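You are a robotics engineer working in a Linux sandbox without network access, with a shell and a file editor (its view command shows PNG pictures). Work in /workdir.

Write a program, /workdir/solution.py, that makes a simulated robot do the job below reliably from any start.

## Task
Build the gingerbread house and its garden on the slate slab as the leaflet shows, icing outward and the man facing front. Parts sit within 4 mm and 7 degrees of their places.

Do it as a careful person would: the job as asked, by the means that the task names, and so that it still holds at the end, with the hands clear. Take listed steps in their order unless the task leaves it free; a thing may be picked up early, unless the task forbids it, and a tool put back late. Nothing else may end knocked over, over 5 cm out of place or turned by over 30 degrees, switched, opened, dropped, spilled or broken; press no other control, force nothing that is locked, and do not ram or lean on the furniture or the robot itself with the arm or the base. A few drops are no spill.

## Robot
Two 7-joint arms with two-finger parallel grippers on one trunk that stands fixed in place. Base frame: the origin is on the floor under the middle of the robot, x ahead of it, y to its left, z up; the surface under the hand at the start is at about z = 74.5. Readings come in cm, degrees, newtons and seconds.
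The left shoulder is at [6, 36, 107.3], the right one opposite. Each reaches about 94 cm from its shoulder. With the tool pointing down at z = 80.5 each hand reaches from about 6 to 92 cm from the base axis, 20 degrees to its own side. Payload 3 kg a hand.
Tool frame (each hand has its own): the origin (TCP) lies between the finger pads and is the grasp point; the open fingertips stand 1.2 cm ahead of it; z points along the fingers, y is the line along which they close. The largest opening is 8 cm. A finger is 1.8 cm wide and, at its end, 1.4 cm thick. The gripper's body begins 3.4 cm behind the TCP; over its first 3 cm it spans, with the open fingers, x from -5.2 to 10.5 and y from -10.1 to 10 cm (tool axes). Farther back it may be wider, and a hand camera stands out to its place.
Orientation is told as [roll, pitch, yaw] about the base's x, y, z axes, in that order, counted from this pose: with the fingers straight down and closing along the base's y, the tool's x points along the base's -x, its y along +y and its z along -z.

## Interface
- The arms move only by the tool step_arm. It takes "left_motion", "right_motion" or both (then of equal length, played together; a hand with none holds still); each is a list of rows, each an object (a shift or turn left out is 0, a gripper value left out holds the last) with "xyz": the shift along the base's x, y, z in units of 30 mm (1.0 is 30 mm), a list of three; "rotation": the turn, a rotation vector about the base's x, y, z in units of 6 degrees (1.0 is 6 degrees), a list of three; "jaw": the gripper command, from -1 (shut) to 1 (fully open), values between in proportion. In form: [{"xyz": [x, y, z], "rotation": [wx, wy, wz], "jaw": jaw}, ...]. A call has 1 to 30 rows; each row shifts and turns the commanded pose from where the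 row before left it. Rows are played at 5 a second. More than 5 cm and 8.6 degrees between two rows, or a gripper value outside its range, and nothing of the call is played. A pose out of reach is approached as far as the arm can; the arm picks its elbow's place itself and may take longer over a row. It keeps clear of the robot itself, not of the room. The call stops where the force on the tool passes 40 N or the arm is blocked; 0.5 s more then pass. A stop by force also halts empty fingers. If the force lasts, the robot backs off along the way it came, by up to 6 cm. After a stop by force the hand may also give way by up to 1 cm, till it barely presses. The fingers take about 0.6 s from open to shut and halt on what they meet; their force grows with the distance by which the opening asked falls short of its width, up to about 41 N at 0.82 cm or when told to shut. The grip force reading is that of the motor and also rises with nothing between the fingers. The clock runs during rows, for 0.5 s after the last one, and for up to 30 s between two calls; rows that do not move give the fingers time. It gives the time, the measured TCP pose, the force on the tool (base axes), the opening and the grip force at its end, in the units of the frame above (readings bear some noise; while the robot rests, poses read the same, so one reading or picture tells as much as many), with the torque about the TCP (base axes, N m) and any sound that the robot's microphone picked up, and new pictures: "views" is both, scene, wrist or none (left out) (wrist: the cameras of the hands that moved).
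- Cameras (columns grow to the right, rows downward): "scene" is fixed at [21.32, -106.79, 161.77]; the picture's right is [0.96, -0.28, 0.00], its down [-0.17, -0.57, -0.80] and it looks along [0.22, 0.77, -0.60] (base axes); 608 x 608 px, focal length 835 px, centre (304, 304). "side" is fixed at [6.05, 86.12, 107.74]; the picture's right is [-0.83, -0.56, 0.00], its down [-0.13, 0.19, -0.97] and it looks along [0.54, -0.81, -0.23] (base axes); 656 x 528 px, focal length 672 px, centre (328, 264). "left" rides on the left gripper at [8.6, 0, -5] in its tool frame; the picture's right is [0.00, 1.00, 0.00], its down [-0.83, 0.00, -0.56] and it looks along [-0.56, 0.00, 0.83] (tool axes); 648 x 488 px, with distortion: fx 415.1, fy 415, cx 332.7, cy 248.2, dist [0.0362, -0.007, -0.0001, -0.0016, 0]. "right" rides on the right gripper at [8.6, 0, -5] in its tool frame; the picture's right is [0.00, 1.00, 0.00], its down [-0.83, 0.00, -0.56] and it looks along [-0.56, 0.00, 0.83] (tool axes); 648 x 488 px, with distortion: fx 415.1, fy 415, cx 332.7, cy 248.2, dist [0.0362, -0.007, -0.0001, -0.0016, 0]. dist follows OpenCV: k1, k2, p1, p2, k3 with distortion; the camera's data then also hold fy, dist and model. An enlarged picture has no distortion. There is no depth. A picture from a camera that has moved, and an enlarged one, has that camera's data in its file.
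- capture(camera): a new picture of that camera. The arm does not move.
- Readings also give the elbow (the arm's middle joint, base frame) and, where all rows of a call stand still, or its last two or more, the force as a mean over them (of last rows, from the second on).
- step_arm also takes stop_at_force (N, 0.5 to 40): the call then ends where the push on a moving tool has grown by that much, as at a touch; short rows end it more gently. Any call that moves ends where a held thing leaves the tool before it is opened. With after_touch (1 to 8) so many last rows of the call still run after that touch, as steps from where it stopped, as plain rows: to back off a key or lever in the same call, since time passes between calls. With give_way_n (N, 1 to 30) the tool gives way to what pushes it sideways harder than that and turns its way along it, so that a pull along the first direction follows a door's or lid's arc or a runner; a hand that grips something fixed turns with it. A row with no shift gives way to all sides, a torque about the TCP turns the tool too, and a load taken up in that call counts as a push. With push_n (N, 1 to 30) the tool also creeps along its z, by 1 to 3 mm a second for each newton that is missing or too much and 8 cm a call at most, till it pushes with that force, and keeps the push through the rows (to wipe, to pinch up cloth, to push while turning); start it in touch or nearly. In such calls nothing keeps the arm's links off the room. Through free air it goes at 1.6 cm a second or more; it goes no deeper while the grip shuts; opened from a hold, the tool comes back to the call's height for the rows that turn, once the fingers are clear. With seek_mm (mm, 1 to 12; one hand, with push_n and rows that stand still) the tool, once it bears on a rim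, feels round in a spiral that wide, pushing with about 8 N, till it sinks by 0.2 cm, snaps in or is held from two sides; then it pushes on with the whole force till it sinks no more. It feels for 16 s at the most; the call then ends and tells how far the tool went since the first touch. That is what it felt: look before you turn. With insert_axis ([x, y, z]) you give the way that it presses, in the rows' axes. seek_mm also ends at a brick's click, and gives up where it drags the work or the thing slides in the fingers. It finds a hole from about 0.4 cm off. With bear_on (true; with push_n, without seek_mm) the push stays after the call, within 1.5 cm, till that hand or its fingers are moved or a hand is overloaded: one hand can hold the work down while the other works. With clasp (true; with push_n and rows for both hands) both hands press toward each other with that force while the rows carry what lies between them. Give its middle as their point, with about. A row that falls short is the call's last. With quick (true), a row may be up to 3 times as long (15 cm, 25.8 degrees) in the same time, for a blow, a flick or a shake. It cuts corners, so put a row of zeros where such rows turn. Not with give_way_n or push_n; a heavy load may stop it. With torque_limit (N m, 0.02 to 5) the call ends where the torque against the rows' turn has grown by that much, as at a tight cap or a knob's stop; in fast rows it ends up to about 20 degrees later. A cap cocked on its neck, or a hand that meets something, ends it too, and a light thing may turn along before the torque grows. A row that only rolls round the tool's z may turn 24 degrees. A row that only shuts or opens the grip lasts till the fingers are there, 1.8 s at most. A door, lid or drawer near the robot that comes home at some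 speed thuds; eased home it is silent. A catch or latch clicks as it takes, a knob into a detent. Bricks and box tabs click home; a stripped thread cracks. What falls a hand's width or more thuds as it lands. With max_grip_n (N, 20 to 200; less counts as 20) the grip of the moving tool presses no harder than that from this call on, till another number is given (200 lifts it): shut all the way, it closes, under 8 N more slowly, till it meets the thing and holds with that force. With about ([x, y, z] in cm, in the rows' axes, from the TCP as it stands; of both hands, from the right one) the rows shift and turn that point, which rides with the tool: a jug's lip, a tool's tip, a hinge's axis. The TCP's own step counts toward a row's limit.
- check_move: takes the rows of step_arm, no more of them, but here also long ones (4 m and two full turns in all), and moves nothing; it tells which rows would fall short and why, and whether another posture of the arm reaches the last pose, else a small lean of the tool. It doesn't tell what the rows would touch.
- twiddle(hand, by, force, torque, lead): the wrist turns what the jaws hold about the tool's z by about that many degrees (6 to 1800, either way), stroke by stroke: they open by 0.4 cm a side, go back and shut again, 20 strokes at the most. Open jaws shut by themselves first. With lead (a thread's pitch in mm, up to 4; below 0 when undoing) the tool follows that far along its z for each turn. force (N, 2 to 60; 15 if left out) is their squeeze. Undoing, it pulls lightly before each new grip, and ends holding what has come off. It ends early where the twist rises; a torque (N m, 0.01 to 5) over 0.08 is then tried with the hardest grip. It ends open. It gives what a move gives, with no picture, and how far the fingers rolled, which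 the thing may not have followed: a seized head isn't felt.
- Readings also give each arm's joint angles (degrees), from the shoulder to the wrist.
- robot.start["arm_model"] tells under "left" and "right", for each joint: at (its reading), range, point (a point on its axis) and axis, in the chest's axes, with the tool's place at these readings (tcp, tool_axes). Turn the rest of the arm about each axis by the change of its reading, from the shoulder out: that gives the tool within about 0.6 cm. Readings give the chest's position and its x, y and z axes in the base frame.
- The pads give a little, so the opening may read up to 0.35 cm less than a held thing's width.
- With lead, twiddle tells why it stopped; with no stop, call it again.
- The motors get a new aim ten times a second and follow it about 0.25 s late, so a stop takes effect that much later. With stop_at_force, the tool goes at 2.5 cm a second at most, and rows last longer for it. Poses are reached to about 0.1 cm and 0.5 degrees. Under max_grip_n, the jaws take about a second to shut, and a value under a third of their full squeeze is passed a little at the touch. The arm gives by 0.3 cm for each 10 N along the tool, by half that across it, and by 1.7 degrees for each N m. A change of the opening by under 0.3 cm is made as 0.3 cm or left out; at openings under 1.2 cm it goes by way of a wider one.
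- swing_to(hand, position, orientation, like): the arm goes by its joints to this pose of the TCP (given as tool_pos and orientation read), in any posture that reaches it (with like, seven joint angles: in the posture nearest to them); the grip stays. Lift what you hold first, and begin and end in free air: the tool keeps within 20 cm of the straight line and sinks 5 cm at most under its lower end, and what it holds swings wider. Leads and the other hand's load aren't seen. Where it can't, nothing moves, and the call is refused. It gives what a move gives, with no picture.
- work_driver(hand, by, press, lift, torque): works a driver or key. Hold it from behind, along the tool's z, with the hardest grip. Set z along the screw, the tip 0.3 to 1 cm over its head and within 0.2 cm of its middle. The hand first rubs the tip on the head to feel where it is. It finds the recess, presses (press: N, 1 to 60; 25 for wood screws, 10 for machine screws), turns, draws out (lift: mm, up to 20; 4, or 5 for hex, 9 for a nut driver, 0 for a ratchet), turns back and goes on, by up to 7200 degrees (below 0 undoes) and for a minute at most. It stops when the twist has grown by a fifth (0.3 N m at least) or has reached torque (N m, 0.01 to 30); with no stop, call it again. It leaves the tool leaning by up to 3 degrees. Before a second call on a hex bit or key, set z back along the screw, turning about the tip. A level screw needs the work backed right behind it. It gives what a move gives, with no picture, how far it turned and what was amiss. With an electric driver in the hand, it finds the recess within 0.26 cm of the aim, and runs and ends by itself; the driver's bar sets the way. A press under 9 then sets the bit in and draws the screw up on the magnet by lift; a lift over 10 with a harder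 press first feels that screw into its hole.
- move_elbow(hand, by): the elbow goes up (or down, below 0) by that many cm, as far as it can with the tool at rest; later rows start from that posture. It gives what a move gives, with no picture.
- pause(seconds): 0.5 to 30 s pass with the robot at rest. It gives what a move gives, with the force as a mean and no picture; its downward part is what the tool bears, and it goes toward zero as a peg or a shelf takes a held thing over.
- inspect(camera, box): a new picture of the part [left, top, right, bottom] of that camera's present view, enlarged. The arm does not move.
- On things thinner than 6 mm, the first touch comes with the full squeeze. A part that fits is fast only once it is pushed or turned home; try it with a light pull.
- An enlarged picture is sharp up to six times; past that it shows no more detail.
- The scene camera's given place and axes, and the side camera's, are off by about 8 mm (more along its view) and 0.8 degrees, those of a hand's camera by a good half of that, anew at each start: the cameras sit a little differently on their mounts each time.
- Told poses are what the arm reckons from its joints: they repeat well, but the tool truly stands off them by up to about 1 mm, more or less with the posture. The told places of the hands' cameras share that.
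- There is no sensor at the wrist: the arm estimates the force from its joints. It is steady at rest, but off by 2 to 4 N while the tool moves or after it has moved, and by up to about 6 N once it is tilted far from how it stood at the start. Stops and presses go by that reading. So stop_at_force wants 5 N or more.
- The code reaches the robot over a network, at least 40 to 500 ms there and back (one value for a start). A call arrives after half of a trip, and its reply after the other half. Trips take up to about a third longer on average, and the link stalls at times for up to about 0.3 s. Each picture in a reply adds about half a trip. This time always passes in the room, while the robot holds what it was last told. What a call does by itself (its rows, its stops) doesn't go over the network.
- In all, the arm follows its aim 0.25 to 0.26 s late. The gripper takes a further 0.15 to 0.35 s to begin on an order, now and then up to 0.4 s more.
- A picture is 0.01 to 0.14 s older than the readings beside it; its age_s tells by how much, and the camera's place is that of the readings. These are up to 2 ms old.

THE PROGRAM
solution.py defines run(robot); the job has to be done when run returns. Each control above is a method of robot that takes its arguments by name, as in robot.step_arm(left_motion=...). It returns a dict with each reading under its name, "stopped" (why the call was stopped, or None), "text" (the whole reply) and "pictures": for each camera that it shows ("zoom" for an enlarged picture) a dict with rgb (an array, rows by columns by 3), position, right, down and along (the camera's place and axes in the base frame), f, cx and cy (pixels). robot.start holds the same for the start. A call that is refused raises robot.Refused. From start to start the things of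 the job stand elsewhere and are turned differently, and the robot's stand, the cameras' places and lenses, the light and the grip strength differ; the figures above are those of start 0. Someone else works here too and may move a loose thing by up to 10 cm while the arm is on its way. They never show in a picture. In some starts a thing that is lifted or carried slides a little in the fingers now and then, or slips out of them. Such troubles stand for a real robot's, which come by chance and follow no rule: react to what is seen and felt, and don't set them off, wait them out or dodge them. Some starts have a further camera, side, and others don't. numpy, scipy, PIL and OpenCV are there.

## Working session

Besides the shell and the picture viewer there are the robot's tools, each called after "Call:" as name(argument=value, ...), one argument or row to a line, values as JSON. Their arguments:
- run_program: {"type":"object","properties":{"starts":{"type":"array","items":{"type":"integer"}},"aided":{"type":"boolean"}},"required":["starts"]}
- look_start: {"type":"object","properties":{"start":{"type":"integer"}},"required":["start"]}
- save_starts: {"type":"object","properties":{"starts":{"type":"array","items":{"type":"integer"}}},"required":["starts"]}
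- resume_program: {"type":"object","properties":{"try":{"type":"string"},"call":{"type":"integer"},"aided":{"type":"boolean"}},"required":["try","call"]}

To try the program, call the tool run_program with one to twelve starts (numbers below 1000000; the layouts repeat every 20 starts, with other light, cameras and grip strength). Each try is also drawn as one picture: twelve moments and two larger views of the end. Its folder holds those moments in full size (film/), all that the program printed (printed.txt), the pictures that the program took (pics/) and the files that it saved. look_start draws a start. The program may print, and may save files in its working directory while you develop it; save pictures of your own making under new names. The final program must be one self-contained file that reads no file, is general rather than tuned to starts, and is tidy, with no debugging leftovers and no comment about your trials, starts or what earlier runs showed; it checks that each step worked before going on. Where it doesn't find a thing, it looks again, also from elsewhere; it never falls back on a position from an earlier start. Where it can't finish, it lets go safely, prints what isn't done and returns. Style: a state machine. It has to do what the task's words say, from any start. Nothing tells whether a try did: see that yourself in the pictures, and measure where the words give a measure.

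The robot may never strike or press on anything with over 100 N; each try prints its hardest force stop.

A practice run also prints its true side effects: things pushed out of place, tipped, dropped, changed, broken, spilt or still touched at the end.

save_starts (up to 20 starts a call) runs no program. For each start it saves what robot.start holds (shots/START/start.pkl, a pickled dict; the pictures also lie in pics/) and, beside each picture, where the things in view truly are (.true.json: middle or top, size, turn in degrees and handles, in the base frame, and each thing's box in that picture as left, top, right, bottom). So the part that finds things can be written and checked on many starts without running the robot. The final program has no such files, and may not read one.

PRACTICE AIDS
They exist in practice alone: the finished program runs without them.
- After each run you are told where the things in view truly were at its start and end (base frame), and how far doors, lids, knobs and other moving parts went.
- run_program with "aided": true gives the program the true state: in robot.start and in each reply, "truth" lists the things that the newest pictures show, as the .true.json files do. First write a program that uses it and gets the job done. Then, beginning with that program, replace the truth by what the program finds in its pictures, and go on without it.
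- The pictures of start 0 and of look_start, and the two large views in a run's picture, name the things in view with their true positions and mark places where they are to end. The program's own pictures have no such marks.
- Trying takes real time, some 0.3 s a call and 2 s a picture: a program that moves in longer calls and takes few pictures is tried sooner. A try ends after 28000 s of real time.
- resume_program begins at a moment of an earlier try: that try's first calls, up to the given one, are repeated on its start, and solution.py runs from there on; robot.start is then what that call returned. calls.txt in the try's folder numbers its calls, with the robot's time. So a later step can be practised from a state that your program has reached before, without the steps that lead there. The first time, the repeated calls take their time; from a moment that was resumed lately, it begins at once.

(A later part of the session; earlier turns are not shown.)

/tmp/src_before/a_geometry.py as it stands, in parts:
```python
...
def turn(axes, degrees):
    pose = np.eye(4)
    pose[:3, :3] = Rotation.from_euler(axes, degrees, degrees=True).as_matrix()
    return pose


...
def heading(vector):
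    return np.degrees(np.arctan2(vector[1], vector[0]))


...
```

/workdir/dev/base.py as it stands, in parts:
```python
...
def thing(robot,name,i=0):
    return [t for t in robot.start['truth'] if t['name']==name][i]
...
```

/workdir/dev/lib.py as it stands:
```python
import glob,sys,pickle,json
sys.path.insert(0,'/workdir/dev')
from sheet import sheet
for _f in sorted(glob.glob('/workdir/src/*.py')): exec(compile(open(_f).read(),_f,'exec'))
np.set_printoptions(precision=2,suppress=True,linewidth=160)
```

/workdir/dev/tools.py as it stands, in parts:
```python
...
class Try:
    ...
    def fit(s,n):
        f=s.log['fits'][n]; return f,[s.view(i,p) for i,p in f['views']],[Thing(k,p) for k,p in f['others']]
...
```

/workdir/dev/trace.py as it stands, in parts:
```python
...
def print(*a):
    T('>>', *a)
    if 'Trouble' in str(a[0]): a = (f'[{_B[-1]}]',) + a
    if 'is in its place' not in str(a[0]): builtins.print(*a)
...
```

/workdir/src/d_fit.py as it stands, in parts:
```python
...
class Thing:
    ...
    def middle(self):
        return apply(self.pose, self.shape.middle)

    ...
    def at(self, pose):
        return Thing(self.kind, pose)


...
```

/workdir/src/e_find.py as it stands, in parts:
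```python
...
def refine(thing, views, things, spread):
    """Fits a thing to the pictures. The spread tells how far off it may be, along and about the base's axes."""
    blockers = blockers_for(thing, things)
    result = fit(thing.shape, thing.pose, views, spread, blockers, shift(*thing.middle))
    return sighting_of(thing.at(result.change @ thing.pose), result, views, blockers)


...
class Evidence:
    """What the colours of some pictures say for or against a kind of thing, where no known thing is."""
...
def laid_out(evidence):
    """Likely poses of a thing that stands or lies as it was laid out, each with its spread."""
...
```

Call:
run_program(
  starts=[11,13,14,16,17,18,19,21,22,23,24,27],
  aided=true,
)

```text
start 11: the program ran to its end; ended at 833 s after 490 calls; force stops 0; side effects: none; picture: runs/014_start11/film.png
truly, at the start (base frame, cm): slate slab middle [56.6, -1.2, 75.6], turned -83.0 degrees; gingerbread wall middle [46.6, 26.6, 78.3], turned -87.0 degrees; gingerbread door gable middle [61.0, 27.3, 80.9], turned -87.0 degrees; short biscuit tree middle [46.1, 38.1, 78.3], turned -87.0 degrees; tall biscuit tree middle [60.5, 38.7, 79.3], turned -87.0 degrees; gingerbread roof middle [52.8, -24.6, 76.4], turned -102.0 degrees; gingerbread wall middle [53.6, 26.9, 78.3], turned -87.0 degrees; gingerbread plain gable middle [69.0, 27.6, 80.9], turned -87.0 degrees; short biscuit tree middle [53.0, 38.4, 78.3], turned -87.0 degrees; tall biscuit tree middle [68.5, 39.1, 79.3], turned -87.0 degrees; gingerbread roof middle [43.2, -40.5, 76.4], turned 175.0 degrees; gingerbread man middle [68.4, -29.0, 78.6], turned -95.0 degrees; chocolate biscuit fence middle [67.5, -38.9, 77.0], turned -95.0 degrees; candy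 stick middle [61.5, -33.4, 76.6], turned -6.0 degrees; first biscuit board middle [57.9, 31.1, 75.3], turned -87.0 degrees; gingerbread leaflet middle [90.6, -6.2, 87.8], turned -88.0 degrees
truly, at the end (base frame, cm): slate slab middle [56.6, -1.2, 75.6], turned -83.0 degrees; gingerbread wall middle [58.5, 3.5, 78.9], turned -173.0 degrees; gingerbread door gable middle [54.6, -1.5, 81.5], turned -83.0 degrees; short biscuit tree middle [59.1, 10.5, 78.9], turned -83.0 degrees; tall biscuit tree middle [59.1, 10.4, 79.9], turned -173.0 degrees; gingerbread roof middle [59.6, -4.4, 85.6], turned -83.0 degrees; gingerbread wall middle [59.6, -5.4, 78.9], turned 7.0 degrees; gingerbread plain gable middle [63.5, -0.3, 81.5], turned 97.0 degrees; short biscuit tree middle [62.0, -11.9, 78.9], turned 98.0 degrees; tall biscuit tree middle [61.9, -11.9, 79.9], turned -173.0 degrees; gingerbread roof middle [58.6, 2.6, 85.6], turned 97.0 degrees; gingerbread man middle [48.6, 6.4, 79.2], turned -83.0 degrees; chocolate biscuit fence middle [50.7, -10.5, 77.6], turned 98.0 degrees; candy stick middle [59.1, -0.9, 87.8], turned -83.0 degrees
[locate] Trouble: no grip fits the stick
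The house and its garden are built.

start 13: the program ran to its end; ended at 871 s after 475 calls; force stops 0; side effects: none; picture: runs/014_start13/film.png
truly, at the start (base frame, cm): slate slab middle [57.2, -2.3, 75.6], turned -90.0 degrees; gingerbread wall middle [45.5, 24.6, 78.3], turned -79.0 degrees; gingerbread door gable middle [59.7, 27.5, 80.9], turned -79.0 degrees; short biscuit tree middle [43.2, 35.9, 78.3], turned -79.0 degrees; tall biscuit tree middle [57.5, 38.8, 79.3], turned -79.0 degrees; gingerbread roof middle [42.7, -27.3, 76.3], turned -5.0 degrees; gingerbread wall middle [52.4, 26.0, 78.3], turned -79.0 degrees; gingerbread plain gable middle [67.6, 29.1, 80.9], turned -79.0 degrees; short biscuit tree middle [50.1, 37.3, 78.3], turned -79.0 degrees; tall biscuit tree middle [65.3, 40.4, 79.3], turned -79.0 degrees; gingerbread roof middle [49.9, -44.8, 76.4], turned 38.0 degrees; gingerbread man middle [69.0, -33.2, 78.6], turned -98.0 degrees; chocolate biscuit fence middle [67.7, -43.1, 77.0], turned -98.0 degrees; candy stick middle [61.9, -37.3, 76.6], turned -7.0 degrees; first biscuit board middle [56.0, 30.8, 75.3], turned -79.0 degrees; gingerbread leaflet middle [92.5, -2.3, 87.8], turned -85.0 degrees
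truly, at the end (base frame, cm): slate slab middle [57.2, -2.3, 75.6], turned -90.0 degrees; gingerbread wall middle [59.7, 2.2, 78.9], turned -180.0 degrees; gingerbread door gable middle [55.1, -2.3, 81.5], turned -90.0 degrees; short biscuit tree middle [61.1, 9.0, 78.9], turned -90.0 degrees; tall biscuit tree middle [61.1, 8.9, 79.9], turned -180.0 degrees; gingerbread roof middle [59.8, 1.3, 85.6], turned -90.0 degrees; gingerbread wall middle [59.7, -6.7, 78.9], turned 0.0 degrees; gingerbread plain gable middle [64.1, -2.2, 81.5], turned 90.0 degrees; short biscuit tree middle [61.2, -13.5, 78.9], turned 91.0 degrees; tall biscuit tree middle [61.2, -13.5, 79.9], turned -180.0 degrees; gingerbread roof middle [59.7, -5.8, 85.6], turned 90.0 degrees; gingerbread man middle [50.1, 6.2, 79.2], turned -90.0 degrees; chocolate biscuit fence middle [50.2, -10.8, 77.6], turned 91.0 degrees; candy stick middle [59.7, -2.2, 87.7], turned 90.0 degrees; second biscuit board middle [57.3, -37.7, 75.4], turned -98.0 degrees
truly, parts that move: pink mailer left inner wall turns from 90 (shut) to 0 (open) degrees: 0 at the start, 0 to 0 on the way, 0 at the end
The house and its garden are built.

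start 14: the program ran to its end; ended at 1456 s after 891 calls; force stops 0; side effects: none; picture: runs/014_start14/film.png
truly, at the start (base frame, cm): slate slab middle [38.4, -2.9, 75.6], turned -87.0 degrees; gingerbread wall middle [31.3, 23.3, 78.3], turned -85.0 degrees; gingerbread door gable middle [45.7, 24.5, 80.9], turned -85.0 degrees; short biscuit tree middle [30.3, 34.8, 78.3], turned -85.0 degrees; tall biscuit tree middle [44.8, 36.0, 79.3], turned -85.0 degrees; gingerbread roof middle [35.5, -27.5, 76.4], turned -93.0 degrees; gingerbread wall middle [38.2, 23.9, 78.3], turned -85.0 degrees; gingerbread plain gable middle [53.7, 25.2, 80.9], turned -85.0 degrees; short biscuit tree middle [37.3, 35.4, 78.3], turned -85.0 degrees; tall biscuit tree middle [52.8, 36.6, 79.3], turned -85.0 degrees; gingerbread roof middle [32.4, -44.8, 76.4], turned -74.0 degrees; gingerbread man middle [53.4, -28.9, 78.6], turned -93.0 degrees; chocolate biscuit fence middle [52.9, -38.9, 77.0], turned -93.0 degrees; candy stick middle [46.7, -33.6, 76.6], turned -1.0 degrees; gingerbread leaflet middle [76.3, 0.9, 87.8], turned -94.0 degrees; first biscuit board middle [42.4, 28.3, 75.3], turned -85.0 degrees
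truly, at the end (base frame, cm): slate slab middle [38.4, -2.9, 75.6], turned -87.0 degrees; gingerbread wall middle [40.6, 1.7, 78.9], turned -177.0 degrees; gingerbread door gable middle [36.4, -3.0, 81.5], turned -87.0 degrees; short biscuit tree middle [41.8, 8.6, 78.9], turned 93.0 degrees; tall biscuit tree middle [41.8, 8.5, 79.9], turned -177.0 degrees; gingerbread roof middle [41.1, -6.4, 85.6], turned -87.0 degrees; gingerbread wall middle [41.1, -7.3, 78.9], turned 3.0 degrees; gingerbread plain gable middle [45.3, -2.6, 81.5], turned 93.0 degrees; short biscuit tree middle [43.0, -14.0, 78.9], turned -87.0 degrees; tall biscuit tree middle [43.0, -13.9, 79.9], turned -177.0 degrees; gingerbread roof middle [40.8, 0.7, 85.6], turned 93.0 degrees; gingerbread man middle [31.0, 5.3, 79.2], turned -87.0 degrees; chocolate biscuit fence middle [31.9, -11.8, 77.6], turned 93.0 degrees; candy stick middle [41.0, -2.8, 87.7], turned 93.0 degrees; second biscuit board middle [42.1, -34.3, 75.4], turned -93.0 degrees; first biscuit board middle [42.4, 28.3, 75.3], turned -85.0 degrees
[carry] Trouble: the door gable slipped out of the fingers
[reach] Trouble: the right arm finds no clear way
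[reach] Trouble: the right arm finds no clear way
[reach] Trouble: the right arm finds no clear way
[reach] Trouble: the right arm finds no clear way
[carry] Trouble: the short tree slipped out of the fingers
[carry] Trouble: the right arm finds no clear way
[carry] Trouble: the right arm finds no clear way
[carry] Trouble: the right arm finds no clear way
The house and its garden are built.

start 16: the program ran to its end; ended at 1759 s after 815 calls; force stops 1, the hardest at 40 N; side effects: none; picture: runs/014_start16/film.png
truly, at the start (base frame, cm): slate slab middle [41.4, -11.6, 75.6], turned -85.0 degrees; gingerbread wall middle [28.4, 16.7, 78.3], turned -89.0 degrees; gingerbread door gable middle [42.9, 16.8, 80.9], turned -89.0 degrees; short biscuit tree middle [28.3, 28.2, 78.3], turned -89.0 degrees; tall biscuit tree middle [42.8, 28.3, 79.3], turned -89.0 degrees; gingerbread roof middle [35.3, -37.0, 76.4], turned -101.0 degrees; gingerbread wall middle [35.4, 16.8, 78.3], turned -89.0 degrees; gingerbread plain gable middle [50.9, 16.9, 80.9], turned -89.0 degrees; short biscuit tree middle [35.3, 28.3, 78.3], turned -89.0 degrees; tall biscuit tree middle [50.8, 28.4, 79.3], turned -89.0 degrees; gingerbread roof middle [35.8, -50.1, 76.4], turned 174.0 degrees; gingerbread man middle [52.9, -40.9, 78.6], turned -101.0 degrees; chocolate biscuit fence middle [51.0, -50.7, 77.0], turned -101.0 degrees; candy stick middle [45.5, -44.6, 76.6], turned -12.0 degrees; gingerbread leaflet middle [75.2, -12.3, 87.8], turned -85.0 degrees; first biscuit board middle [39.9, 20.8, 75.3], turned -89.0 degrees
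truly, at the end (base frame, cm): slate slab middle [41.4, -11.6, 75.6], turned -85.0 degrees; gingerbread wall middle [43.5, -6.9, 78.9], turned -175.0 degrees; gingerbread door gable middle [39.4, -11.8, 81.5], turned -85.0 degrees; short biscuit tree middle [44.5, 0.0, 78.9], turned 95.0 degrees; tall biscuit tree middle [44.5, 0.0, 79.9], turned 5.0 degrees; gingerbread roof middle [43.7, -7.9, 85.6], turned 95.0 degrees; gingerbread wall middle [44.3, -15.9, 78.9], turned 5.0 degrees; gingerbread plain gable middle [48.4, -11.0, 81.5], turned 95.0 degrees; short biscuit tree middle [46.3, -22.5, 78.9], turned -85.0 degrees; tall biscuit tree middle [46.3, -22.4, 79.9], turned -175.0 degrees; gingerbread roof middle [44.3, -14.9, 85.6], turned -85.0 degrees; gingerbread man middle [33.8, -3.7, 79.2], turned -85.0 degrees; chocolate biscuit fence middle [35.2, -20.6, 77.6], turned -86.0 degrees; candy stick middle [43.8, -11.4, 87.7], turned 95.0 degrees; second biscuit board middle [41.4, -44.8, 75.4], turned -101.0 degrees
[reach] Trouble: the right arm finds no clear way
[reach] Trouble: the right arm finds no clear way
[carry] Trouble: the right arm finds no clear way
[carry] Trouble: the right arm finds no clear way
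[carry] Trouble: the right arm finds no clear way
[carry] Trouble: the right arm finds no clear way
[carry] Trouble: the right arm finds no clear way
[carry] Trouble: the right arm finds no clear way
[grasp] Trouble: the fingers met something at the fence
[grasp] Trouble: the fingers met something at the fence
[grasp] Trouble: the fingers met something at the fence
[grasp] Trouble: the fingers met something at the fence
[grasp] Trouble: the fence is no longer where it was
The house and its garden are built.

start 17: the program ran to its end; ended at 882 s after 477 calls; force stops 0; side effects: none; picture: runs/014_start17/film.png
truly, at the start (base frame, cm): slate slab middle [46.5, -6.4, 75.6], turned -82.0 degrees; gingerbread wall middle [36.0, 20.2, 78.3], turned -89.0 degrees; gingerbread door gable middle [50.5, 20.4, 80.9], turned -89.0 degrees; short biscuit tree middle [35.9, 31.7, 78.3], turned -89.0 degrees; tall biscuit tree middle [50.4, 31.9, 79.3], turned -89.0 degrees; gingerbread roof middle [39.4, -32.2, 76.4], turned -86.0 degrees; gingerbread wall middle [43.0, 20.3, 78.3], turned -89.0 degrees; gingerbread plain gable middle [58.5, 20.5, 80.9], turned -89.0 degrees; short biscuit tree middle [42.9, 31.8, 78.3], turned -89.0 degrees; tall biscuit tree middle [58.4, 32.0, 79.3], turned -89.0 degrees; gingerbread roof middle [39.1, -48.4, 76.4], turned -81.0 degrees; gingerbread man middle [57.4, -31.5, 78.6], turned -86.0 degrees; chocolate biscuit fence middle [58.1, -41.5, 77.0], turned -86.0 degrees; candy stick middle [51.3, -36.9, 76.6], turned 5.0 degrees; gingerbread leaflet middle [80.4, -5.5, 87.8], turned -87.0 degrees; first biscuit board middle [47.5, 24.4, 75.3], turned -89.0 degrees
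truly, at the end (base frame, cm): slate slab middle [46.5, -6.4, 75.6], turned -82.0 degrees; gingerbread wall middle [48.3, -1.6, 78.9], turned -172.0 degrees; gingerbread door gable middle [44.4, -6.7, 81.5], turned -82.0 degrees; short biscuit tree middle [48.9, 5.3, 78.9], turned -82.0 degrees; tall biscuit tree middle [48.9, 5.3, 79.9], turned -172.0 degrees; gingerbread roof middle [49.4, -9.5, 85.6], turned -82.0 degrees; gingerbread wall middle [49.5, -10.5, 78.9], turned 8.0 degrees; gingerbread plain gable middle [53.3, -5.4, 81.5], turned 98.0 degrees; short biscuit tree middle [52.1, -17.0, 78.9], turned -82.0 degrees; tall biscuit tree middle [52.0, -17.0, 79.9], turned -172.0 degrees; gingerbread roof middle [48.5, -2.5, 85.6], turned -82.0 degrees; gingerbread man middle [38.4, 1.1, 79.2], turned -82.0 degrees; chocolate biscuit fence middle [40.8, -15.8, 77.6], turned 98.0 degrees; candy stick middle [48.9, -6.0, 87.7], turned 98.0 degrees; second biscuit board middle [46.9, -38.2, 75.4], turned -86.0 degrees; gingerbread leaflet middle [80.4, -5.5, 87.8], turned -87.0 degrees
The house and its garden are built.

start 18: the program ran to its end; ended at 805 s after 474 calls; force stops 0; side effects: none; picture: runs/014_start18/film.png
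truly, at the start (base frame, cm): slate slab middle [54.4, -6.9, 75.6], turned -76.0 degrees; gingerbread wall middle [40.1, 20.7, 78.3], turned -86.0 degrees; gingerbread door gable middle [54.6, 21.8, 80.9], turned -86.0 degrees; short biscuit tree middle [39.2, 32.2, 78.3], turned -86.0 degrees; tall biscuit tree middle [53.7, 33.3, 79.3], turned -86.0 degrees; gingerbread roof middle [42.6, -33.9, 76.4], turned -86.0 degrees; gingerbread wall middle [47.1, 21.3, 78.3], turned -86.0 degrees; gingerbread plain gable middle [62.5, 22.4, 80.9], turned -86.0 degrees; short biscuit tree middle [46.2, 32.7, 78.3], turned -86.0 degrees; tall biscuit tree middle [61.7, 33.9, 79.3], turned -86.0 degrees; gingerbread roof middle [43.8, -49.2, 76.4], turned 169.0 degrees; gingerbread man middle [60.6, -33.2, 78.6], turned -86.0 degrees; chocolate biscuit fence middle [61.3, -43.2, 77.0], turned -86.0 degrees; candy stick middle [54.5, -38.6, 76.6], turned 5.0 degrees; second biscuit board middle [50.0, -39.9, 75.4], turned -86.0 degrees; first biscuit board middle [51.3, 25.6, 75.3], turned -86.0 degrees
truly, at the end (base frame, cm): slate slab middle [54.4, -6.9, 75.6], turned -76.0 degrees; gingerbread wall middle [55.7, -2.0, 78.9], turned -166.0 degrees; gingerbread door gable middle [52.5, -7.5, 81.5], turned -76.0 degrees; short biscuit tree middle [55.4, 4.9, 78.9], turned 105.0 degrees; tall biscuit tree middle [55.4, 4.9, 79.9], turned -165.0 degrees; gingerbread roof middle [55.8, -3.0, 85.6], turned -76.0 degrees; gingerbread wall middle [57.9, -10.7, 78.9], turned 14.0 degrees; gingerbread plain gable middle [61.2, -5.3, 81.5], turned 104.0 degrees; short biscuit tree middle [61.1, -16.9, 78.9], turned -76.0 degrees; tall biscuit tree middle [61.1, -16.9, 79.9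], turned -166.0 degrees; gingerbread roof middle [57.7, -9.8, 85.6], turned -76.0 degrees; gingerbread man middle [45.5, -0.5, 79.2], turned -76.0 degrees; chocolate biscuit fence middle [49.7, -16.9, 77.6], turned 104.0 degrees; candy stick middle [57.0, -6.3, 87.7], turned 104.0 degrees; second biscuit board middle [50.0, -39.9, 75.4], turned -86.0 degrees
The house and its garden are built.

start 19: the program ran to its end; ended at 772 s after 473 calls; force stops 0; side effects: none; picture: runs/014_start19/film.png
truly, at the start (base frame, cm): slate slab middle [48.9, -7.6, 75.6], turned -85.0 degrees; gingerbread wall middle [42.1, 20.2, 78.3], turned -88.0 degrees; gingerbread door gable middle [56.6, 20.7, 80.9], turned -88.0 degrees; short biscuit tree middle [41.7, 31.7, 78.3], turned -88.0 degrees; tall biscuit tree middle [56.1, 32.2, 79.3], turned -88.0 degrees; gingerbread roof middle [47.0, -35.4, 76.4], turned -93.0 degrees; gingerbread wall middle [49.1, 20.4, 78.3], turned -88.0 degrees; gingerbread plain gable middle [64.5, 21.0, 80.9], turned -88.0 degrees; short biscuit tree middle [48.7, 31.9, 78.3], turned -88.0 degrees; tall biscuit tree middle [64.1, 32.4, 79.3], turned -88.0 degrees; gingerbread roof middle [39.7, -47.2, 76.4], turned -57.0 degrees; gingerbread man middle [63.4, -37.7, 78.6], turned -92.0 degrees; chocolate biscuit fence middle [63.1, -47.7, 77.0], turned -92.0 degrees; candy stick middle [56.7, -42.5, 76.6], turned -4.0 degrees; first biscuit board middle [53.4, 24.6, 75.3], turned -88.0 degrees; gingerbread leaflet middle [85.6, -10.9, 87.8], turned -94.0 degrees
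truly, at the end (base frame, cm): slate slab middle [48.9, -7.6, 75.6], turned -85.0 degrees; gingerbread wall middle [51.0, -3.0, 78.9], turned -175.0 degrees; gingerbread door gable middle [46.8, -7.8, 81.5], turned -85.0 degrees; short biscuit tree middle [52.0, 3.9, 78.9], turned 95.0 degrees; tall biscuit tree middle [52.0, 3.9, 79.9], turned 5.0 degrees; gingerbread roof middle [51.6, -11.0, 85.6], turned 95.0 degrees; gingerbread wall middle [51.7, -12.0, 78.9], turned 5.0 degrees; gingerbread plain gable middle [55.8, -7.1, 81.5], turned 95.0 degrees; short biscuit tree middle [53.8, -18.6, 78.9], turned -85.0 degrees; tall biscuit tree middle [53.8, -18.6, 79.9], turned -175.0 degrees; gingerbread roof middle [51.1, -3.9, 85.6], turned -85.0 degrees; gingerbread man middle [41.3, 0.3, 79.2], turned -85.0 degrees; chocolate biscuit fence middle [42.6, -16.7, 77.6], turned 95.0 degrees; candy stick middle [51.4, -7.4, 87.7], turned 95.0 degrees; second biscuit board middle [52.2, -43.3, 75.4], turned -92.0 degrees; first biscuit board middle [53.6, 24.6, 75.3], turned -88.0 degrees
The house and its garden are built.

start 21: the program ran to its end; ended at 892 s after 521 calls; force stops 0; side effects: none; picture: runs/014_start21/film.png
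truly, at the start (base frame, cm): slate slab middle [56.6, -12.1, 75.6], turned -99.0 degrees; gingerbread wall middle [43.3, 15.8, 78.3], turned -90.0 degrees; gingerbread door gable middle [57.8, 15.8, 80.9], turned -90.0 degrees; short biscuit tree middle [43.3, 27.3, 78.3], turned -90.0 degrees; tall biscuit tree middle [57.8, 27.3, 79.3], turned -90.0 degrees; gingerbread roof middle [50.0, -37.0, 76.4], turned -90.0 degrees; gingerbread wall middle [50.3, 15.8, 78.3], turned -90.0 degrees; gingerbread plain gable middle [65.8, 15.8, 80.9], turned -90.0 degrees; short biscuit tree middle [50.3, 27.3, 78.3], turned -90.0 degrees; tall biscuit tree middle [65.8, 27.3, 79.3], turned -90.0 degrees; gingerbread roof middle [46.5, -53.1, 76.4], turned 77.0 degrees; gingerbread man middle [68.0, -37.5, 78.6], turned -90.0 degrees; chocolate biscuit fence middle [68.0, -47.5, 77.0], turned -90.0 degrees; candy stick middle [61.5, -42.5, 76.6], turned 1.0 degrees; first biscuit board middle [54.8, 19.8, 75.3], turned -90.0 degrees; second biscuit board middle [57.0, -43.5, 75.4], turned -90.0 degrees
truly, at the end (base frame, cm): slate slab middle [56.6, -12.1, 75.6], turned -99.0 degrees; gingerbread wall middle [59.8, -8.0, 78.9], turned 171.0 degrees; gingerbread door gable middle [54.6, -11.7, 81.5], turned -99.0 degrees; short biscuit tree middle [62.3, -1.5, 78.9], turned 81.0 degrees; tall biscuit tree middle [62.4, -1.5, 79.9], turned -9.0 degrees; gingerbread roof middle [58.6, -16.0, 85.6], turned 81.0 degrees; gingerbread wall middle [58.3, -16.9, 78.9], turned -9.0 degrees; gingerbread plain gable middle [63.4, -13.2, 81.5], turned 81.0 degrees; short biscuit tree middle [58.7, -23.8, 78.9], turned -99.0 degrees; tall biscuit tree middle [58.7, -23.7, 79.9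], turned -10.0 degrees; gingerbread roof middle [59.7, -9.0, 85.6], turned 81.0 degrees; gingerbread man middle [51.1, -2.6, 79.2], turned -99.0 degrees; chocolate biscuit fence middle [48.4, -19.3, 77.6], turned 81.0 degrees; candy stick middle [59.2, -12.5, 87.7], turned 81.0 degrees; second biscuit board middle [57.1, -43.5, 75.4], turned -90.0 degrees
truly, parts that move: pink mailer front wall turns from 90 (shut) to 0 (open) degrees: 0 at the start, 0 to 0 on the way, 0 at the end
[carry] Trouble: the wall slipped out of the fingers
The house and its garden are built.

start 22: the program ran to its end; ended at 854 s after 487 calls; force stops 0; side effects: none; picture: runs/014_start22/film.png
truly, at the start (base frame, cm): slate slab middle [52.1, -7.5, 75.6], turned -95.0 degrees; gingerbread wall middle [38.9, 22.2, 78.3], turned -86.0 degrees; gingerbread door gable middle [53.4, 23.2, 80.9], turned -86.0 degrees; short biscuit tree middle [38.1, 33.7, 78.3], turned -86.0 degrees; tall biscuit tree middle [52.6, 34.6, 79.3], turned -86.0 degrees; gingerbread roof middle [45.0, -32.0, 76.4], turned -90.0 degrees; gingerbread wall middle [45.9, 22.7, 78.3], turned -86.0 degrees; gingerbread plain gable middle [61.3, 23.7, 80.9], turned -86.0 degrees; short biscuit tree middle [45.1, 34.1, 78.3], turned -86.0 degrees; tall biscuit tree middle [60.6, 35.2, 79.3], turned -86.0 degrees; gingerbread roof middle [37.4, -47.6, 76.4], turned -13.0 degrees; gingerbread man middle [63.0, -32.5, 78.6], turned -90.0 degrees; chocolate biscuit fence middle [63.0, -42.5, 77.0], turned -90.0 degrees; candy stick middle [56.5, -37.5, 76.6], turned 1.0 degrees; first biscuit board middle [50.1, 26.9, 75.3], turned -86.0 degrees; gingerbread leaflet middle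 [87.2, -7.4, 87.8], turned -88.0 degrees
truly, at the end (base frame, cm): slate slab middle [52.1, -7.5, 75.6], turned -95.0 degrees; gingerbread wall middle [54.9, -3.2, 78.9], turned 176.0 degrees; gingerbread door gable middle [50.1, -7.3, 81.5], turned -95.0 degrees; short biscuit tree middle [56.9, 3.3, 78.9], turned 85.0 degrees; tall biscuit tree middle [56.9, 3.3, 79.9], turned 175.0 degrees; gingerbread roof middle [54.3, -11.3, 85.6], turned 85.0 degrees; gingerbread wall middle [54.2, -12.2, 78.9], turned -4.0 degrees; gingerbread plain gable middle [59.0, -8.1, 81.5], turned 85.0 degrees; short biscuit tree middle [55.1, -19.1, 78.9], turned -94.0 degrees; tall biscuit tree middle [55.1, -19.0, 79.9], turned 176.0 degrees; gingerbread roof middle [54.9, -4.2, 85.6], turned -95.0 degrees; gingerbread man middle [45.8, 1.4, 79.2], turned -95.0 degrees; chocolate biscuit fence middle [44.4, -15.5, 77.6], turned 86.0 degrees; candy stick middle [54.5, -7.7, 87.7], turned 85.0 degrees; second biscuit board middle [52.0, -38.5, 75.4], turned -90.0 degrees
The house and its garden are built.

start 23: the program ran to its end; ended at 1097 s after 540 calls; force stops 0; side effects: none; picture: runs/014_start23/film.png
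truly, at the start (base frame, cm): slate slab middle [41.3, -2.1, 75.6], turned -90.0 degrees; gingerbread wall middle [35.9, 27.5, 78.3], turned -93.0 degrees; gingerbread door gable middle [50.4, 26.6, 80.9], turned -93.0 degrees; short biscuit tree middle [36.6, 39.0, 78.3], turned -93.0 degrees; tall biscuit tree middle [51.1, 38.1, 79.3], turned -93.0 degrees; gingerbread roof middle [37.6, -26.2, 76.4], turned -92.0 degrees; gingerbread wall middle [42.9, 27.1, 78.3], turned -93.0 degrees; gingerbread plain gable middle [58.4, 26.1, 80.9], turned -93.0 degrees; short biscuit tree middle [43.6, 38.6, 78.3], turned -93.0 degrees; tall biscuit tree middle [59.1, 37.6, 79.3], turned -93.0 degrees; gingerbread roof middle [40.6, -43.9, 76.4], turned -170.0 degrees; gingerbread man middle [55.6, -27.3, 78.6], turned -92.0 degrees; chocolate biscuit fence middle [55.2, -37.3, 77.0], turned -92.0 degrees; candy stick middle [48.9, -32.0, 76.6], turned 0.0 degrees; first biscuit board middle [47.6, 30.8, 75.3], turned -93.0 degrees; second biscuit board middle [44.4, -32.9, 75.4], turned -92.0 degrees
truly, at the end (base frame, cm): slate slab middle [41.3, -2.1, 75.6], turned -90.0 degrees; gingerbread wall middle [43.7, 2.4, 78.9], turned 180.0 degrees; gingerbread door gable middle [39.3, -2.0, 81.5], turned -90.0 degrees; short biscuit tree middle [45.2, 9.1, 78.9], turned -90.0 degrees; tall biscuit tree middle [45.1, 9.2, 79.9], turned -180.0 degrees; gingerbread roof middle [43.8, 1.5, 85.6], turned -90.0 degrees; gingerbread wall middle [43.8, -6.6, 78.9], turned 0.0 degrees; gingerbread plain gable middle [48.2, -2.1, 81.5], turned 90.0 degrees; short biscuit tree middle [45.3, -13.4, 78.9], turned 90.0 degrees; tall biscuit tree middle [55.2, -9.9, 75.3], turned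 -23.0 degrees; gingerbread roof middle [43.8, -5.6, 85.6], turned -90.0 degrees; gingerbread man middle [55.6, -27.3, 78.6], turned -92.0 degrees; chocolate biscuit fence middle [55.3, -37.3, 77.0], turned -92.0 degrees; candy stick middle [43.8, -2.1, 87.7], turned 90.0 degrees; second biscuit board middle [44.4, -32.9, 75.4], turned -92.0 degrees; first biscuit board middle [47.6, 30.8, 75.3], turned -93.0 degrees
[carry] Trouble: the left arm was stopped on its way
[recover] Trouble: the tall tree slipped out of the fingers
[locate] Trouble: no grip fits the tall tree
[locate] Trouble: no grip fits the tall tree
[locate] Trouble: no grip fits the tall tree
[locate] Trouble: the tall tree is not seen where it was
The right tall tree is not to be seen.
Not done: right tall tree, man, fence.

start 24: the program ran to its end; ended at 1640 s after 696 calls; force stops 0; side effects: none; picture: runs/014_start24/film.png
truly, at the start (base frame, cm): slate slab middle [49.4, 8.3, 75.6], turned -93.0 degrees; gingerbread wall middle [35.1, 36.8, 78.3], turned -92.0 degrees; gingerbread door gable middle [49.6, 36.2, 80.9], turned -92.0 degrees; short biscuit tree middle [35.5, 48.2, 78.3], turned -92.0 degrees; tall biscuit tree middle [50.0, 47.7, 79.3], turned -92.0 degrees; gingerbread roof middle [36.8, -15.1, 76.4], turned 103.0 degrees; gingerbread wall middle [42.1, 36.5, 78.3], turned -92.0 degrees; gingerbread plain gable middle [57.6, 35.9, 80.9], turned -92.0 degrees; short biscuit tree middle [42.5, 48.0, 78.3], turned -92.0 degrees; tall biscuit tree middle [58.0, 47.4, 79.3], turned -92.0 degrees; gingerbread roof middle [36.5, -34.5, 76.4], turned 39.0 degrees; gingerbread man middle [58.0, -17.5, 78.6], turned -90.0 degrees; chocolate biscuit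 fence middle [58.0, -27.5, 77.0], turned -90.0 degrees; candy stick middle [51.5, -22.5, 76.6], turned 1.0 degrees; first biscuit board middle [46.7, 40.3, 75.3], turned -92.0 degrees; gingerbread leaflet middle [82.9, 11.6, 87.8], turned -107.0 degrees
truly, at the end (base frame, cm): slate slab middle [49.4, 8.3, 75.6], turned -93.0 degrees; gingerbread wall middle [35.1, 36.8, 78.3], turned -92.0 degrees; gingerbread door gable middle [49.6, 36.2, 80.9], turned -92.0 degrees; short biscuit tree middle [35.5, 48.2, 78.3], turned -92.0 degrees; tall biscuit tree middle [50.0, 47.7, 79.3], turned -92.0 degrees; gingerbread roof middle [36.8, -15.1, 76.4], turned 103.0 degrees; gingerbread wall middle [52.3, 12.6, 78.9], turned 177.0 degrees; gingerbread plain gable middle [57.6, 35.9, 80.9], turned -92.0 degrees; short biscuit tree middle [42.5, 48.0, 78.3], turned -92.0 degrees; tall biscuit tree middle [58.0, 47.4, 79.3], turned -92.0 degrees; gingerbread roof middle [36.5, -34.5, 76.4], turned 39.0 degrees; gingerbread man middle [58.0, -17.5, 78.6], turned -90.0 degrees; chocolate biscuit fence middle [58.0, -27.5, 77.0], turned -90.0 degrees; candy stick middle [51.5, -22.5, 76.6], turned 1.0 degrees; first biscuit board middle [46.7, 40.3, 75.3], turned -92.0 degrees
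[locate] Trouble: the wall is not seen where it was
[locate] Trouble: the wall is not seen where it was
[locate] Trouble: the wall is not seen where it was
[locate] Trouble: the wall is not seen where it was
[locate] Trouble: the wall is not seen where it was
[locate] Trouble: the wall is not seen where it was
[locate] Trouble: the wall is not seen where it was
[locate] Trouble: the wall is not seen where it was
[locate] Trouble: the wall is not seen where it was
[locate] Trouble: the wall is not seen where it was
[locate] Trouble: the wall is not seen where it was
[locate] Trouble: the wall is not seen where it was
[locate] Trouble: the wall is not seen where it was
[locate] Trouble: the wall is not seen where it was
[locate] Trouble: the wall is not seen where it was
[locate] Trouble: the wall is not seen where it was
[locate] Trouble: no grip fits the wall
[locate] Trouble: the wall is not seen where it was
Not done: right wall, door gable, plain gable, left roof, right roof, candy stick, left short tree, right short tree, left tall tree, right tall tree, man, fence.

start 27: the program ran to its end; ended at 1327 s after 642 calls; force stops 0; side effects: none; picture: runs/014_start27/film.png
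truly, at the start (base frame, cm): slate slab middle [38.5, -4.8, 75.6], turned -89.0 degrees; gingerbread wall middle [31.0, 21.2, 78.3], turned -91.0 degrees; gingerbread door gable middle [45.5, 20.9, 80.9], turned -91.0 degrees; short biscuit tree middle [31.2, 32.7, 78.3], turned -91.0 degrees; tall biscuit tree middle [45.7, 32.4, 79.3], turned -91.0 degrees; gingerbread roof middle [27.6, -29.7, 76.4], turned -5.0 degrees; gingerbread wall middle [38.0, 21.1, 78.3], turned -91.0 degrees; gingerbread plain gable middle [53.5, 20.8, 80.9], turned -91.0 degrees; short biscuit tree middle [38.2, 32.6, 78.3], turned -91.0 degrees; tall biscuit tree middle [53.7, 32.3, 79.3], turned -91.0 degrees; gingerbread roof middle [37.7, -44.6, 76.4], turned -28.0 degrees; gingerbread man middle [53.7, -34.4, 78.6], turned -98.0 degrees; chocolate biscuit fence middle [52.3, -44.3, 77.0], turned -98.0 degrees; candy stick middle [46.6, -38.5, 76.6], turned -8.0 degrees; first biscuit board middle [42.5, 25.0, 75.3], turned -91.0 degrees; gingerbread leaflet middle [75.4, -7.3, 87.8], turned -87.0 degrees
truly, at the end (base frame, cm): slate slab middle [38.5, -4.8, 75.6], turned -89.0 degrees; gingerbread wall middle [40.9, -0.2, 78.9], turned -179.0 degrees; gingerbread door gable middle [36.5, -4.8, 81.5], turned -89.0 degrees; short biscuit tree middle [42.3, 6.6, 78.9], turned 91.0 degrees; tall biscuit tree middle [42.4, 6.5, 79.9], turned 1.0 degrees; gingerbread roof middle [41.0, -1.2, 85.6], turned -89.0 degrees; gingerbread wall middle [41.0, -9.2, 78.9], turned 1.0 degrees; gingerbread plain gable middle [45.4, -4.7, 81.5], turned 91.0 degrees; short biscuit tree middle [42.5, -16.0, 78.9], turned -89.0 degrees; tall biscuit tree middle [42.5, -16.0, 79.9], turned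 -179.0 degrees; gingerbread roof middle [41.0, -8.3, 85.6], turned 91.0 degrees; gingerbread man middle [31.4, 3.7, 79.2], turned -88.0 degrees; chocolate biscuit fence middle [31.6, -13.3, 77.6], turned 91.0 degrees; candy stick middle [41.0, -4.7, 87.7], turned -89.0 degrees; second biscuit board middle [42.6, -39.2, 75.4], turned -99.0 degrees
[reach] Trouble: the right arm finds no clear way
[carry] Trouble: the right arm finds no clear way
[carry] Trouble: the right arm finds no clear way
[carry] Trouble: the right arm finds no clear way
[put_down] Trouble: the right hand was stopped on its way down
[recover] Trouble: the fence slipped out of the fingers
[grasp] Trouble: the fingers met something at the fence
[grasp] Trouble: the fingers met something at the fence
The house and its garden are built.
```

```bash
cd /workdir && sed -n 1,75p runs/014_start24/trace.txt | cut -c1-230
```

```text
find_slab [] call 0 t None real 0
   identify#0 v[0] 1/1 2s slab [49.1  8.  75.5] up [ 0.   -0.01  1.  ]
calibrate [] call 3 t 5.7 real 7
   fit#1 slab v[1] agree 0.65 seen 824 [-0.12  0.38 -0.02  0.29  0.26 -0.08]
   fit#2 slab v[2] agree 0.69 seen 560 [-0.04  0.45  0.08  0.52  0.1   0.06]
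   fit#3 slab v[3] agree 0.69 seen 606 [ 0.07  0.07  0.1  -0.06  0.75 -0.03]
   fit#4 slab v[4] agree 0.67 seen 567 [ 0.57  0.22  0.05 -0.26  0.29  0.11]
   fit#5 slab v[5] agree 0.60 seen 836 [ 0.43  0.01 -0.02 -0.4   0.34  0.02]
   fit#6 slab v[6] agree 0.63 seen 830 [-0.13  0.24 -0.57 -0.22  0.28 -0.08]
   fit#7 slab v[7] agree 0.68 seen 597 [ 0.11 -0.02 -0.45 -0.38  0.44 -0.27]
   fit#8 slab v[8] agree 0.67 seen 628 [ 0.02  0.52 -0.49  0.27  0.59 -0.06]
   fit#9 slab v[9] agree 0.66 seen 593 [ 0.32  0.73 -0.41  0.49 -0.18 -0.28]
   fit#10 slab v[10] agree 0.60 seen 834 [ 0.29  0.77 -0.53  0.51  0.18 -0.16]
   fit#11 slab v[1] agree 0.65 seen 824 [-0.01 -0.06 -0.03 -0.08  0.02 -0.03]
   fit#12 slab v[2] agree 0.70 seen 559 [ 0.04  0.01  0.03  0.13  0.09 -0.  ]
   fit#13 slab v[3] agree 0.69 seen 627 [-0.04  0.03  0.04  0.01  0.32 -0.  ]
   fit#14 slab v[4] agree 0.67 seen 576 [ 0.02 -0.02  0.    0.08  0.23  0.02]
   fit#15 slab v[5] agree 0.60 seen 836 [ 0.05  0.02 -0.03  0.    0.19  0.02]
   fit#16 slab v[6] agree 0.63 seen 830 [-0.01  0.06 -0.02  0.08 -0.07 -0.01]
   fit#17 slab v[7] agree 0.68 seen 589 [-0.02 -0.02 -0.    0.04  0.21 -0.01]
   fit#18 slab v[8] agree 0.67 seen 621 [-0.02 -0.02  0.02  0.04  0.19  0.05]
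   fit#19 slab v[9] agree 0.67 seen 584 [-0.01  0.01  0.01  0.08  0.05  0.01]
   fit#20 slab v[10] agree 0.61 seen 835 [ 0.02 -0.02 -0.03  0.03  0.12 -0.01]
survey [] call 37 t 59.7 real 62
   identify#21 v[11, 12, 13, 14] 13/13 59s 
choose [] call 45 t 70.6 real 133
locate [left wall] call 45 t 70.6 real 133
   fit#22 slab v[15, 16] agree 0.59 seen 113 [ 0.07 -0.07 -0.03 -0.02 -0.01 -0.01]
   fit#23 wall v[16] agree 0.17 seen 252 [-0.04  0.14  0.09  0.05  0.17  0.09]
   fit#24 slab v[17, 18] agree 0.00 seen 26 [ 0.08 -0.09 -0.11 -0.02 -0.01 -0.02]
   fit#25 wall v[18] agree 0.16 seen 232 [-0.01  0.16 -0.01  0.51  0.06 -0.47]
   fit#26 slab v[19, 20] agree 0.50 seen 281 [ 0.1   0.11 -0.01 -0.1   0.02 -0.07]
   fit#27 wall v[20] agree 0.16 seen 215 [-0.11 -0.12  0.03  0.07 -0.08 -0.07]
>> Trouble: the wall is not seen where it was
recover [left wall] call 56 t 105.6 real 180
search [left wall] call 57 t 105.6 real 182
   fit#28 slab v[21] agree 0.61 seen 523 [ 0.07 -0.13  0.07 -0.04  0.08 -0.09]
   fit#29 slab v[22] agree 0.55 seen 114 [ 0.06 -0.02 -0.04 -0.01 -0.01 -0.02]
   fit#30 slab v[23] agree 0.64 seen 660 [ 0.09 -0.21 -0.04 -0.05  0.08 -0.05]
   fit#31 slab v[24] agree 0.61 seen 378 [ 0.06 -0.04 -0.01  0.01  0.02 -0.04]
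   fit#32 door gable v[21, 22, 23, 24] agree 0.66 seen 800 [-0.08  0.14 -0.12  0.22  0.64  0.09]
   fit#33 plain gable v[21, 22, 23, 24] agree 0.68 seen 838 [-0.08  0.16 -0.03 -0.12 -0.21  0.04]
   fit#34 tall tree v[21, 22, 23, 24] agree 0.68 seen 372 [-0.14  0.16 -0.06 -0.13  0.5  -0.52]
   fit#35 tall tree v[21, 22, 23, 24] agree 0.65 seen 487 [-0.13  0.2   0.03 -0.1  -0.35 -0.73]
   fit#36 man v[21, 22, 23, 24] agree 0.00 seen 0 [0. 0. 0. 0. 0. 0.]
   fit#37 wall v[21, 22, 23, 24] agree 0.63 seen 588 [-0.1   0.08 -0.21 -0.39  0.95 -0.22]
   fit#38 short tree v[21, 22, 23, 24] agree 0.67 seen 299 [-0.09  0.15 -0.14 -0.05 -0.58 -0.1 ]
   fit#39 wall v[21, 22, 23, 24] agree 0.42 seen 426 [-0.11  0.12 -0.06  0.02 -0.29 -0.02]
   fit#40 short tree v[21, 22, 23, 24] agree 0.70 seen 311 [-0.11  0.15 -0.1  -0.12 -0.13  0.32]
   fit#41 fence v[21, 22, 23, 24] agree 0.00 seen 0 [0. 0. 0. 0. 0. 0.]
   fit#42 stick v[21, 22, 23, 24] agree 0.00 seen 0 [0. 0. 0. 0. 0. 0.]
   fit#43 roof v[21, 22, 23, 24] agree 0.71 seen 178 [ 0.07 -0.02  0.07  0.11  0.4   0.04]
   fit#44 roof v[21, 22, 23, 24] agree 0.00 seen 0 [0. 0. 0. 0. 0. 0.]
choose [left wall] call 66 t 130.2 real 208
locate [left wall] call 66 t 130.2 real 208
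   fit#45 slab v[25, 26] agree 0.59 seen 330 [ 0.14 -0.09 -0.05 -0.    0.02  0.04]
   fit#46 wall v[26] agree 0.80 seen 227 [-0.13  0.11 -0.05  0.09  0.04 -0.14]
   transfer left [-5.72  0.    5.62] w 0.7 tilt 30 30 drop 0.05 cost 4.4 5s
reach [left wall] call 69 t 135.4 real 225
   fit#47 wall v[27] agree 0.68 seen 27 [ 0.16 -0.17  0.19  0.18  0.09  0.01]
grasp [left wall] call 72 t 148.2 real 235
   fit#48 wall v[28] agree 0.00 seen 0 [0. 0. 0. 0. 0. 0.]
   closed 0.62
lift [left wall] call 76 t 151.3 real 240
carry [left wall] call 77 t 154.9 real 243
   setting left [-5.72  0.    5.62] w 0.62 tilt 30 30 drop 0.05 cost 0.5 0s
   fit#49 slab v[30, 31] agree 0.66 seen 654 [-0.03  0.03 -0.05  0.11  0.02  0.06]
   fit#50 slab v[29] agree 0.69 seen 511 [ 0.1  -0.02  0.05  0.07  0.01  0.04]
   fit#51 wall v[29, 31] agree 0.82 seen 183 tool [ 0.17  0.01  0.26  0.43  0.03 -0.24]
align [left wall] call 84 t 164.7 real 261
insert [left wall] call 85 t 166.4 real 263
   fit#52 slab v[33, 34] agree 0.62 seen 735 [-0.04  0.02 -0.06  0.04  0.06 -0.01]
   fit#53 slab v[32] agree 0.63 seen 450 [ 0.04 -0.03  0.03  0.08  0.06 -0.02]
   fit#54 wall v[32, 34] agree 0.77 seen 164 tool [ 0.01 -0.   -0.11  0.3   0.01 -0.13]
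release [left wall] call 91 t 170.7 real 272
```

```bash
cd /workdir && export PYTHONPATH=dev:$PYTHONPATH && cat dev/show.py; python3 dev/show.py 014_start24 3 0.8 f23 f25 f27 v21 v22 v23
```

```text
from tools import *
# show.py RUN cols scale f12 v13 ...
R=Try(sys.argv[1]); ims=[];lab=[]
for a in sys.argv[4:]:
    x=R.show(int(a[1:])) if a[0]=='f' else [R.view(int(a[1:])).rgb.astype('u1')]
    ims+=x; lab+=[a]*len(x)
sheet(ims,'/tmp/s.png',int(sys.argv[2]),lab,float(sys.argv[3]))
```

View /tmp/s.png

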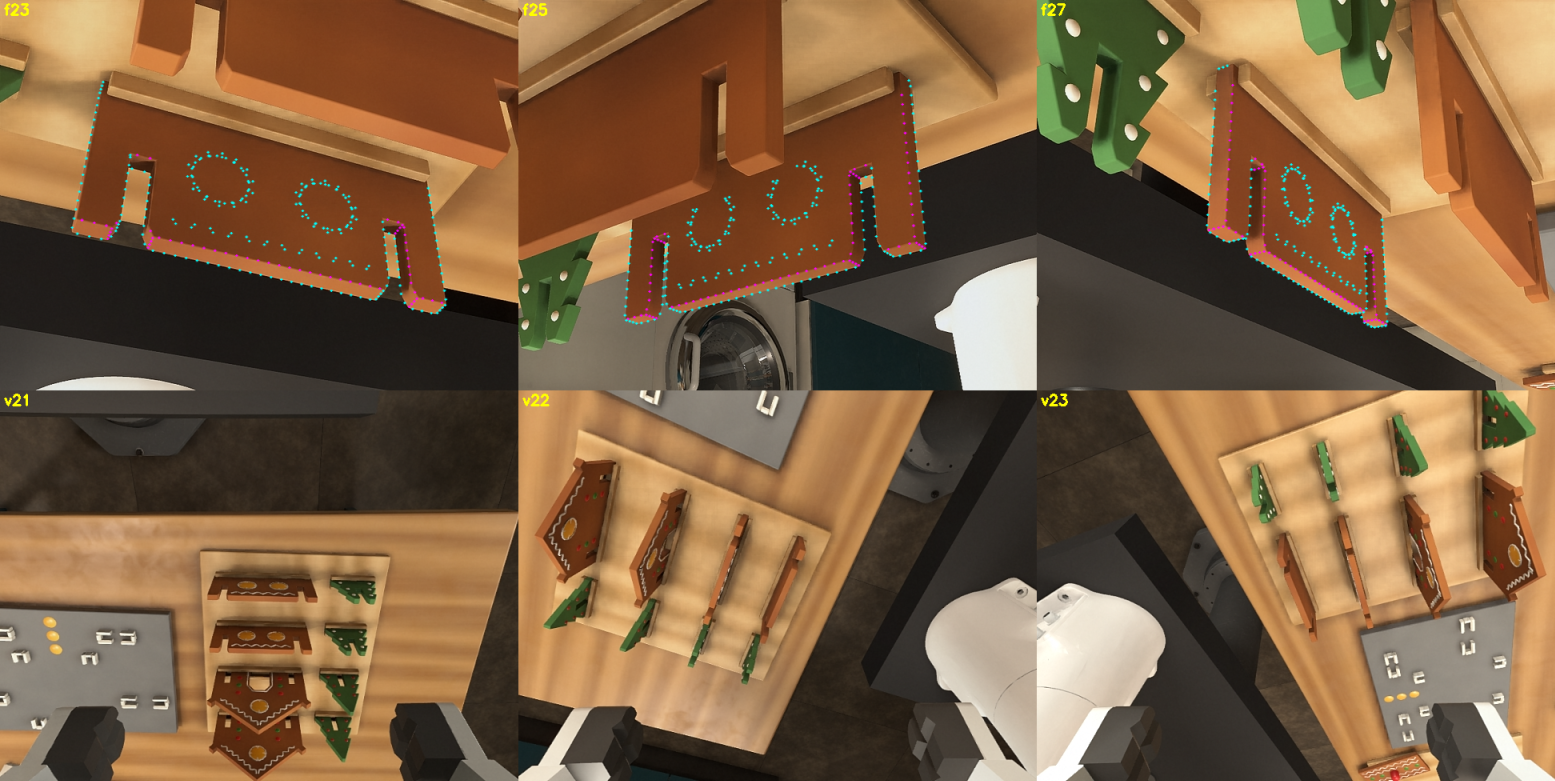

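```bash
cd /workdir && export PYTHONPATH=dev:$PYTHONPATH && cat > /tmp/t2.py <<'E'
from tools import *
R=Try('014_start24')
f,V,O=R.fit(21)
ev=Evidence('wall',V,O)
for pose,spread in laid_out(ev):
    S=refine(Thing('wall',pose),V,O,spread)
    F=refine(S.thing.at(S.thing.pose@turn('z',180)),V,O,(.2,.2,.2,1,1,1))
    print(Thing('wall',pose).middle.round(1),round(heading(pose[:3,0])),'->',S.thing.middle.round(1),round(heading(S.thing.pose[:3,0])),round(S.agreement,2),round(S.seen),'flipped',round(F.agreement,2),round(F.seen))
print([(k,p[:3,3].round(1),round(heading(p[:3,0]))) for k,p in f['found']])
E
python3 /tmp/t2.py; python3 dev/show.py 014_start24 2 1 v11 v12
```

```text
[42.  36.6 78.3] -90 -> [42.  36.5 78.4] -92 0.69 344 flipped 0.43 290
[34.8 33.  78.3] -90 -> [34.9 33.  78.4] -92 0.33 260 flipped 0.33 260
[34.8 36.6 78.3] -90 -> [35.  36.7 78.3] -92 0.65 232 flipped 0.66 230
[34.8 36.6 78.3] 90 -> [35.  36.7 78.3] 88 0.65 232 flipped 0.66 230
[42.  32.4 78.3] -90 -> [41.9 32.6 78.3] -92 0.25 348 flipped 0.24 298
[34.8 34.8 78.3] 90 -> [34.9 34.5 78.5] 88 0.44 246 flipped 0.43 248
[ 34.8 -37.2  78.3] -54 -> [ 35.3 -36.5  78.1] -51 0.15 206 flipped 0.17 206
[49.8 35.4 78.3] -90 -> [49.6 36.2 78.8] -92 0.25 453 flipped 0.4 343
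[('roof', array([ 36.5, -34.5,  75.3]), -141), ('short tree', array([42.5, 48. , 75.3]), -92), ('fence', array([ 58. , -27.4,  75.3]), -90), ('roof', array([ 36.7, -15.1,  75.3]), 103), ('wall', array([42.1, 36.5, 75.4]), -92), ('stick', array([ 51.5, -22.4,  76.6]), 0), ('man', array([ 57.9, -17.4,  75.4]), -90), ('wall', array([35. , 36.7, 75.3]), 88), ('short tree', array([35.4, 48.2, 75.3]), -91), ('tall tree', array([50.1, 47.7, 75.2]), -91), ('door gable', array([49.6, 36.2, 75.3]), -92), ('tall tree', array([58. , 47.4, 75.1]), -91), ('plain gable', array([57.6, 35.9, 75.2]), -92)]
```

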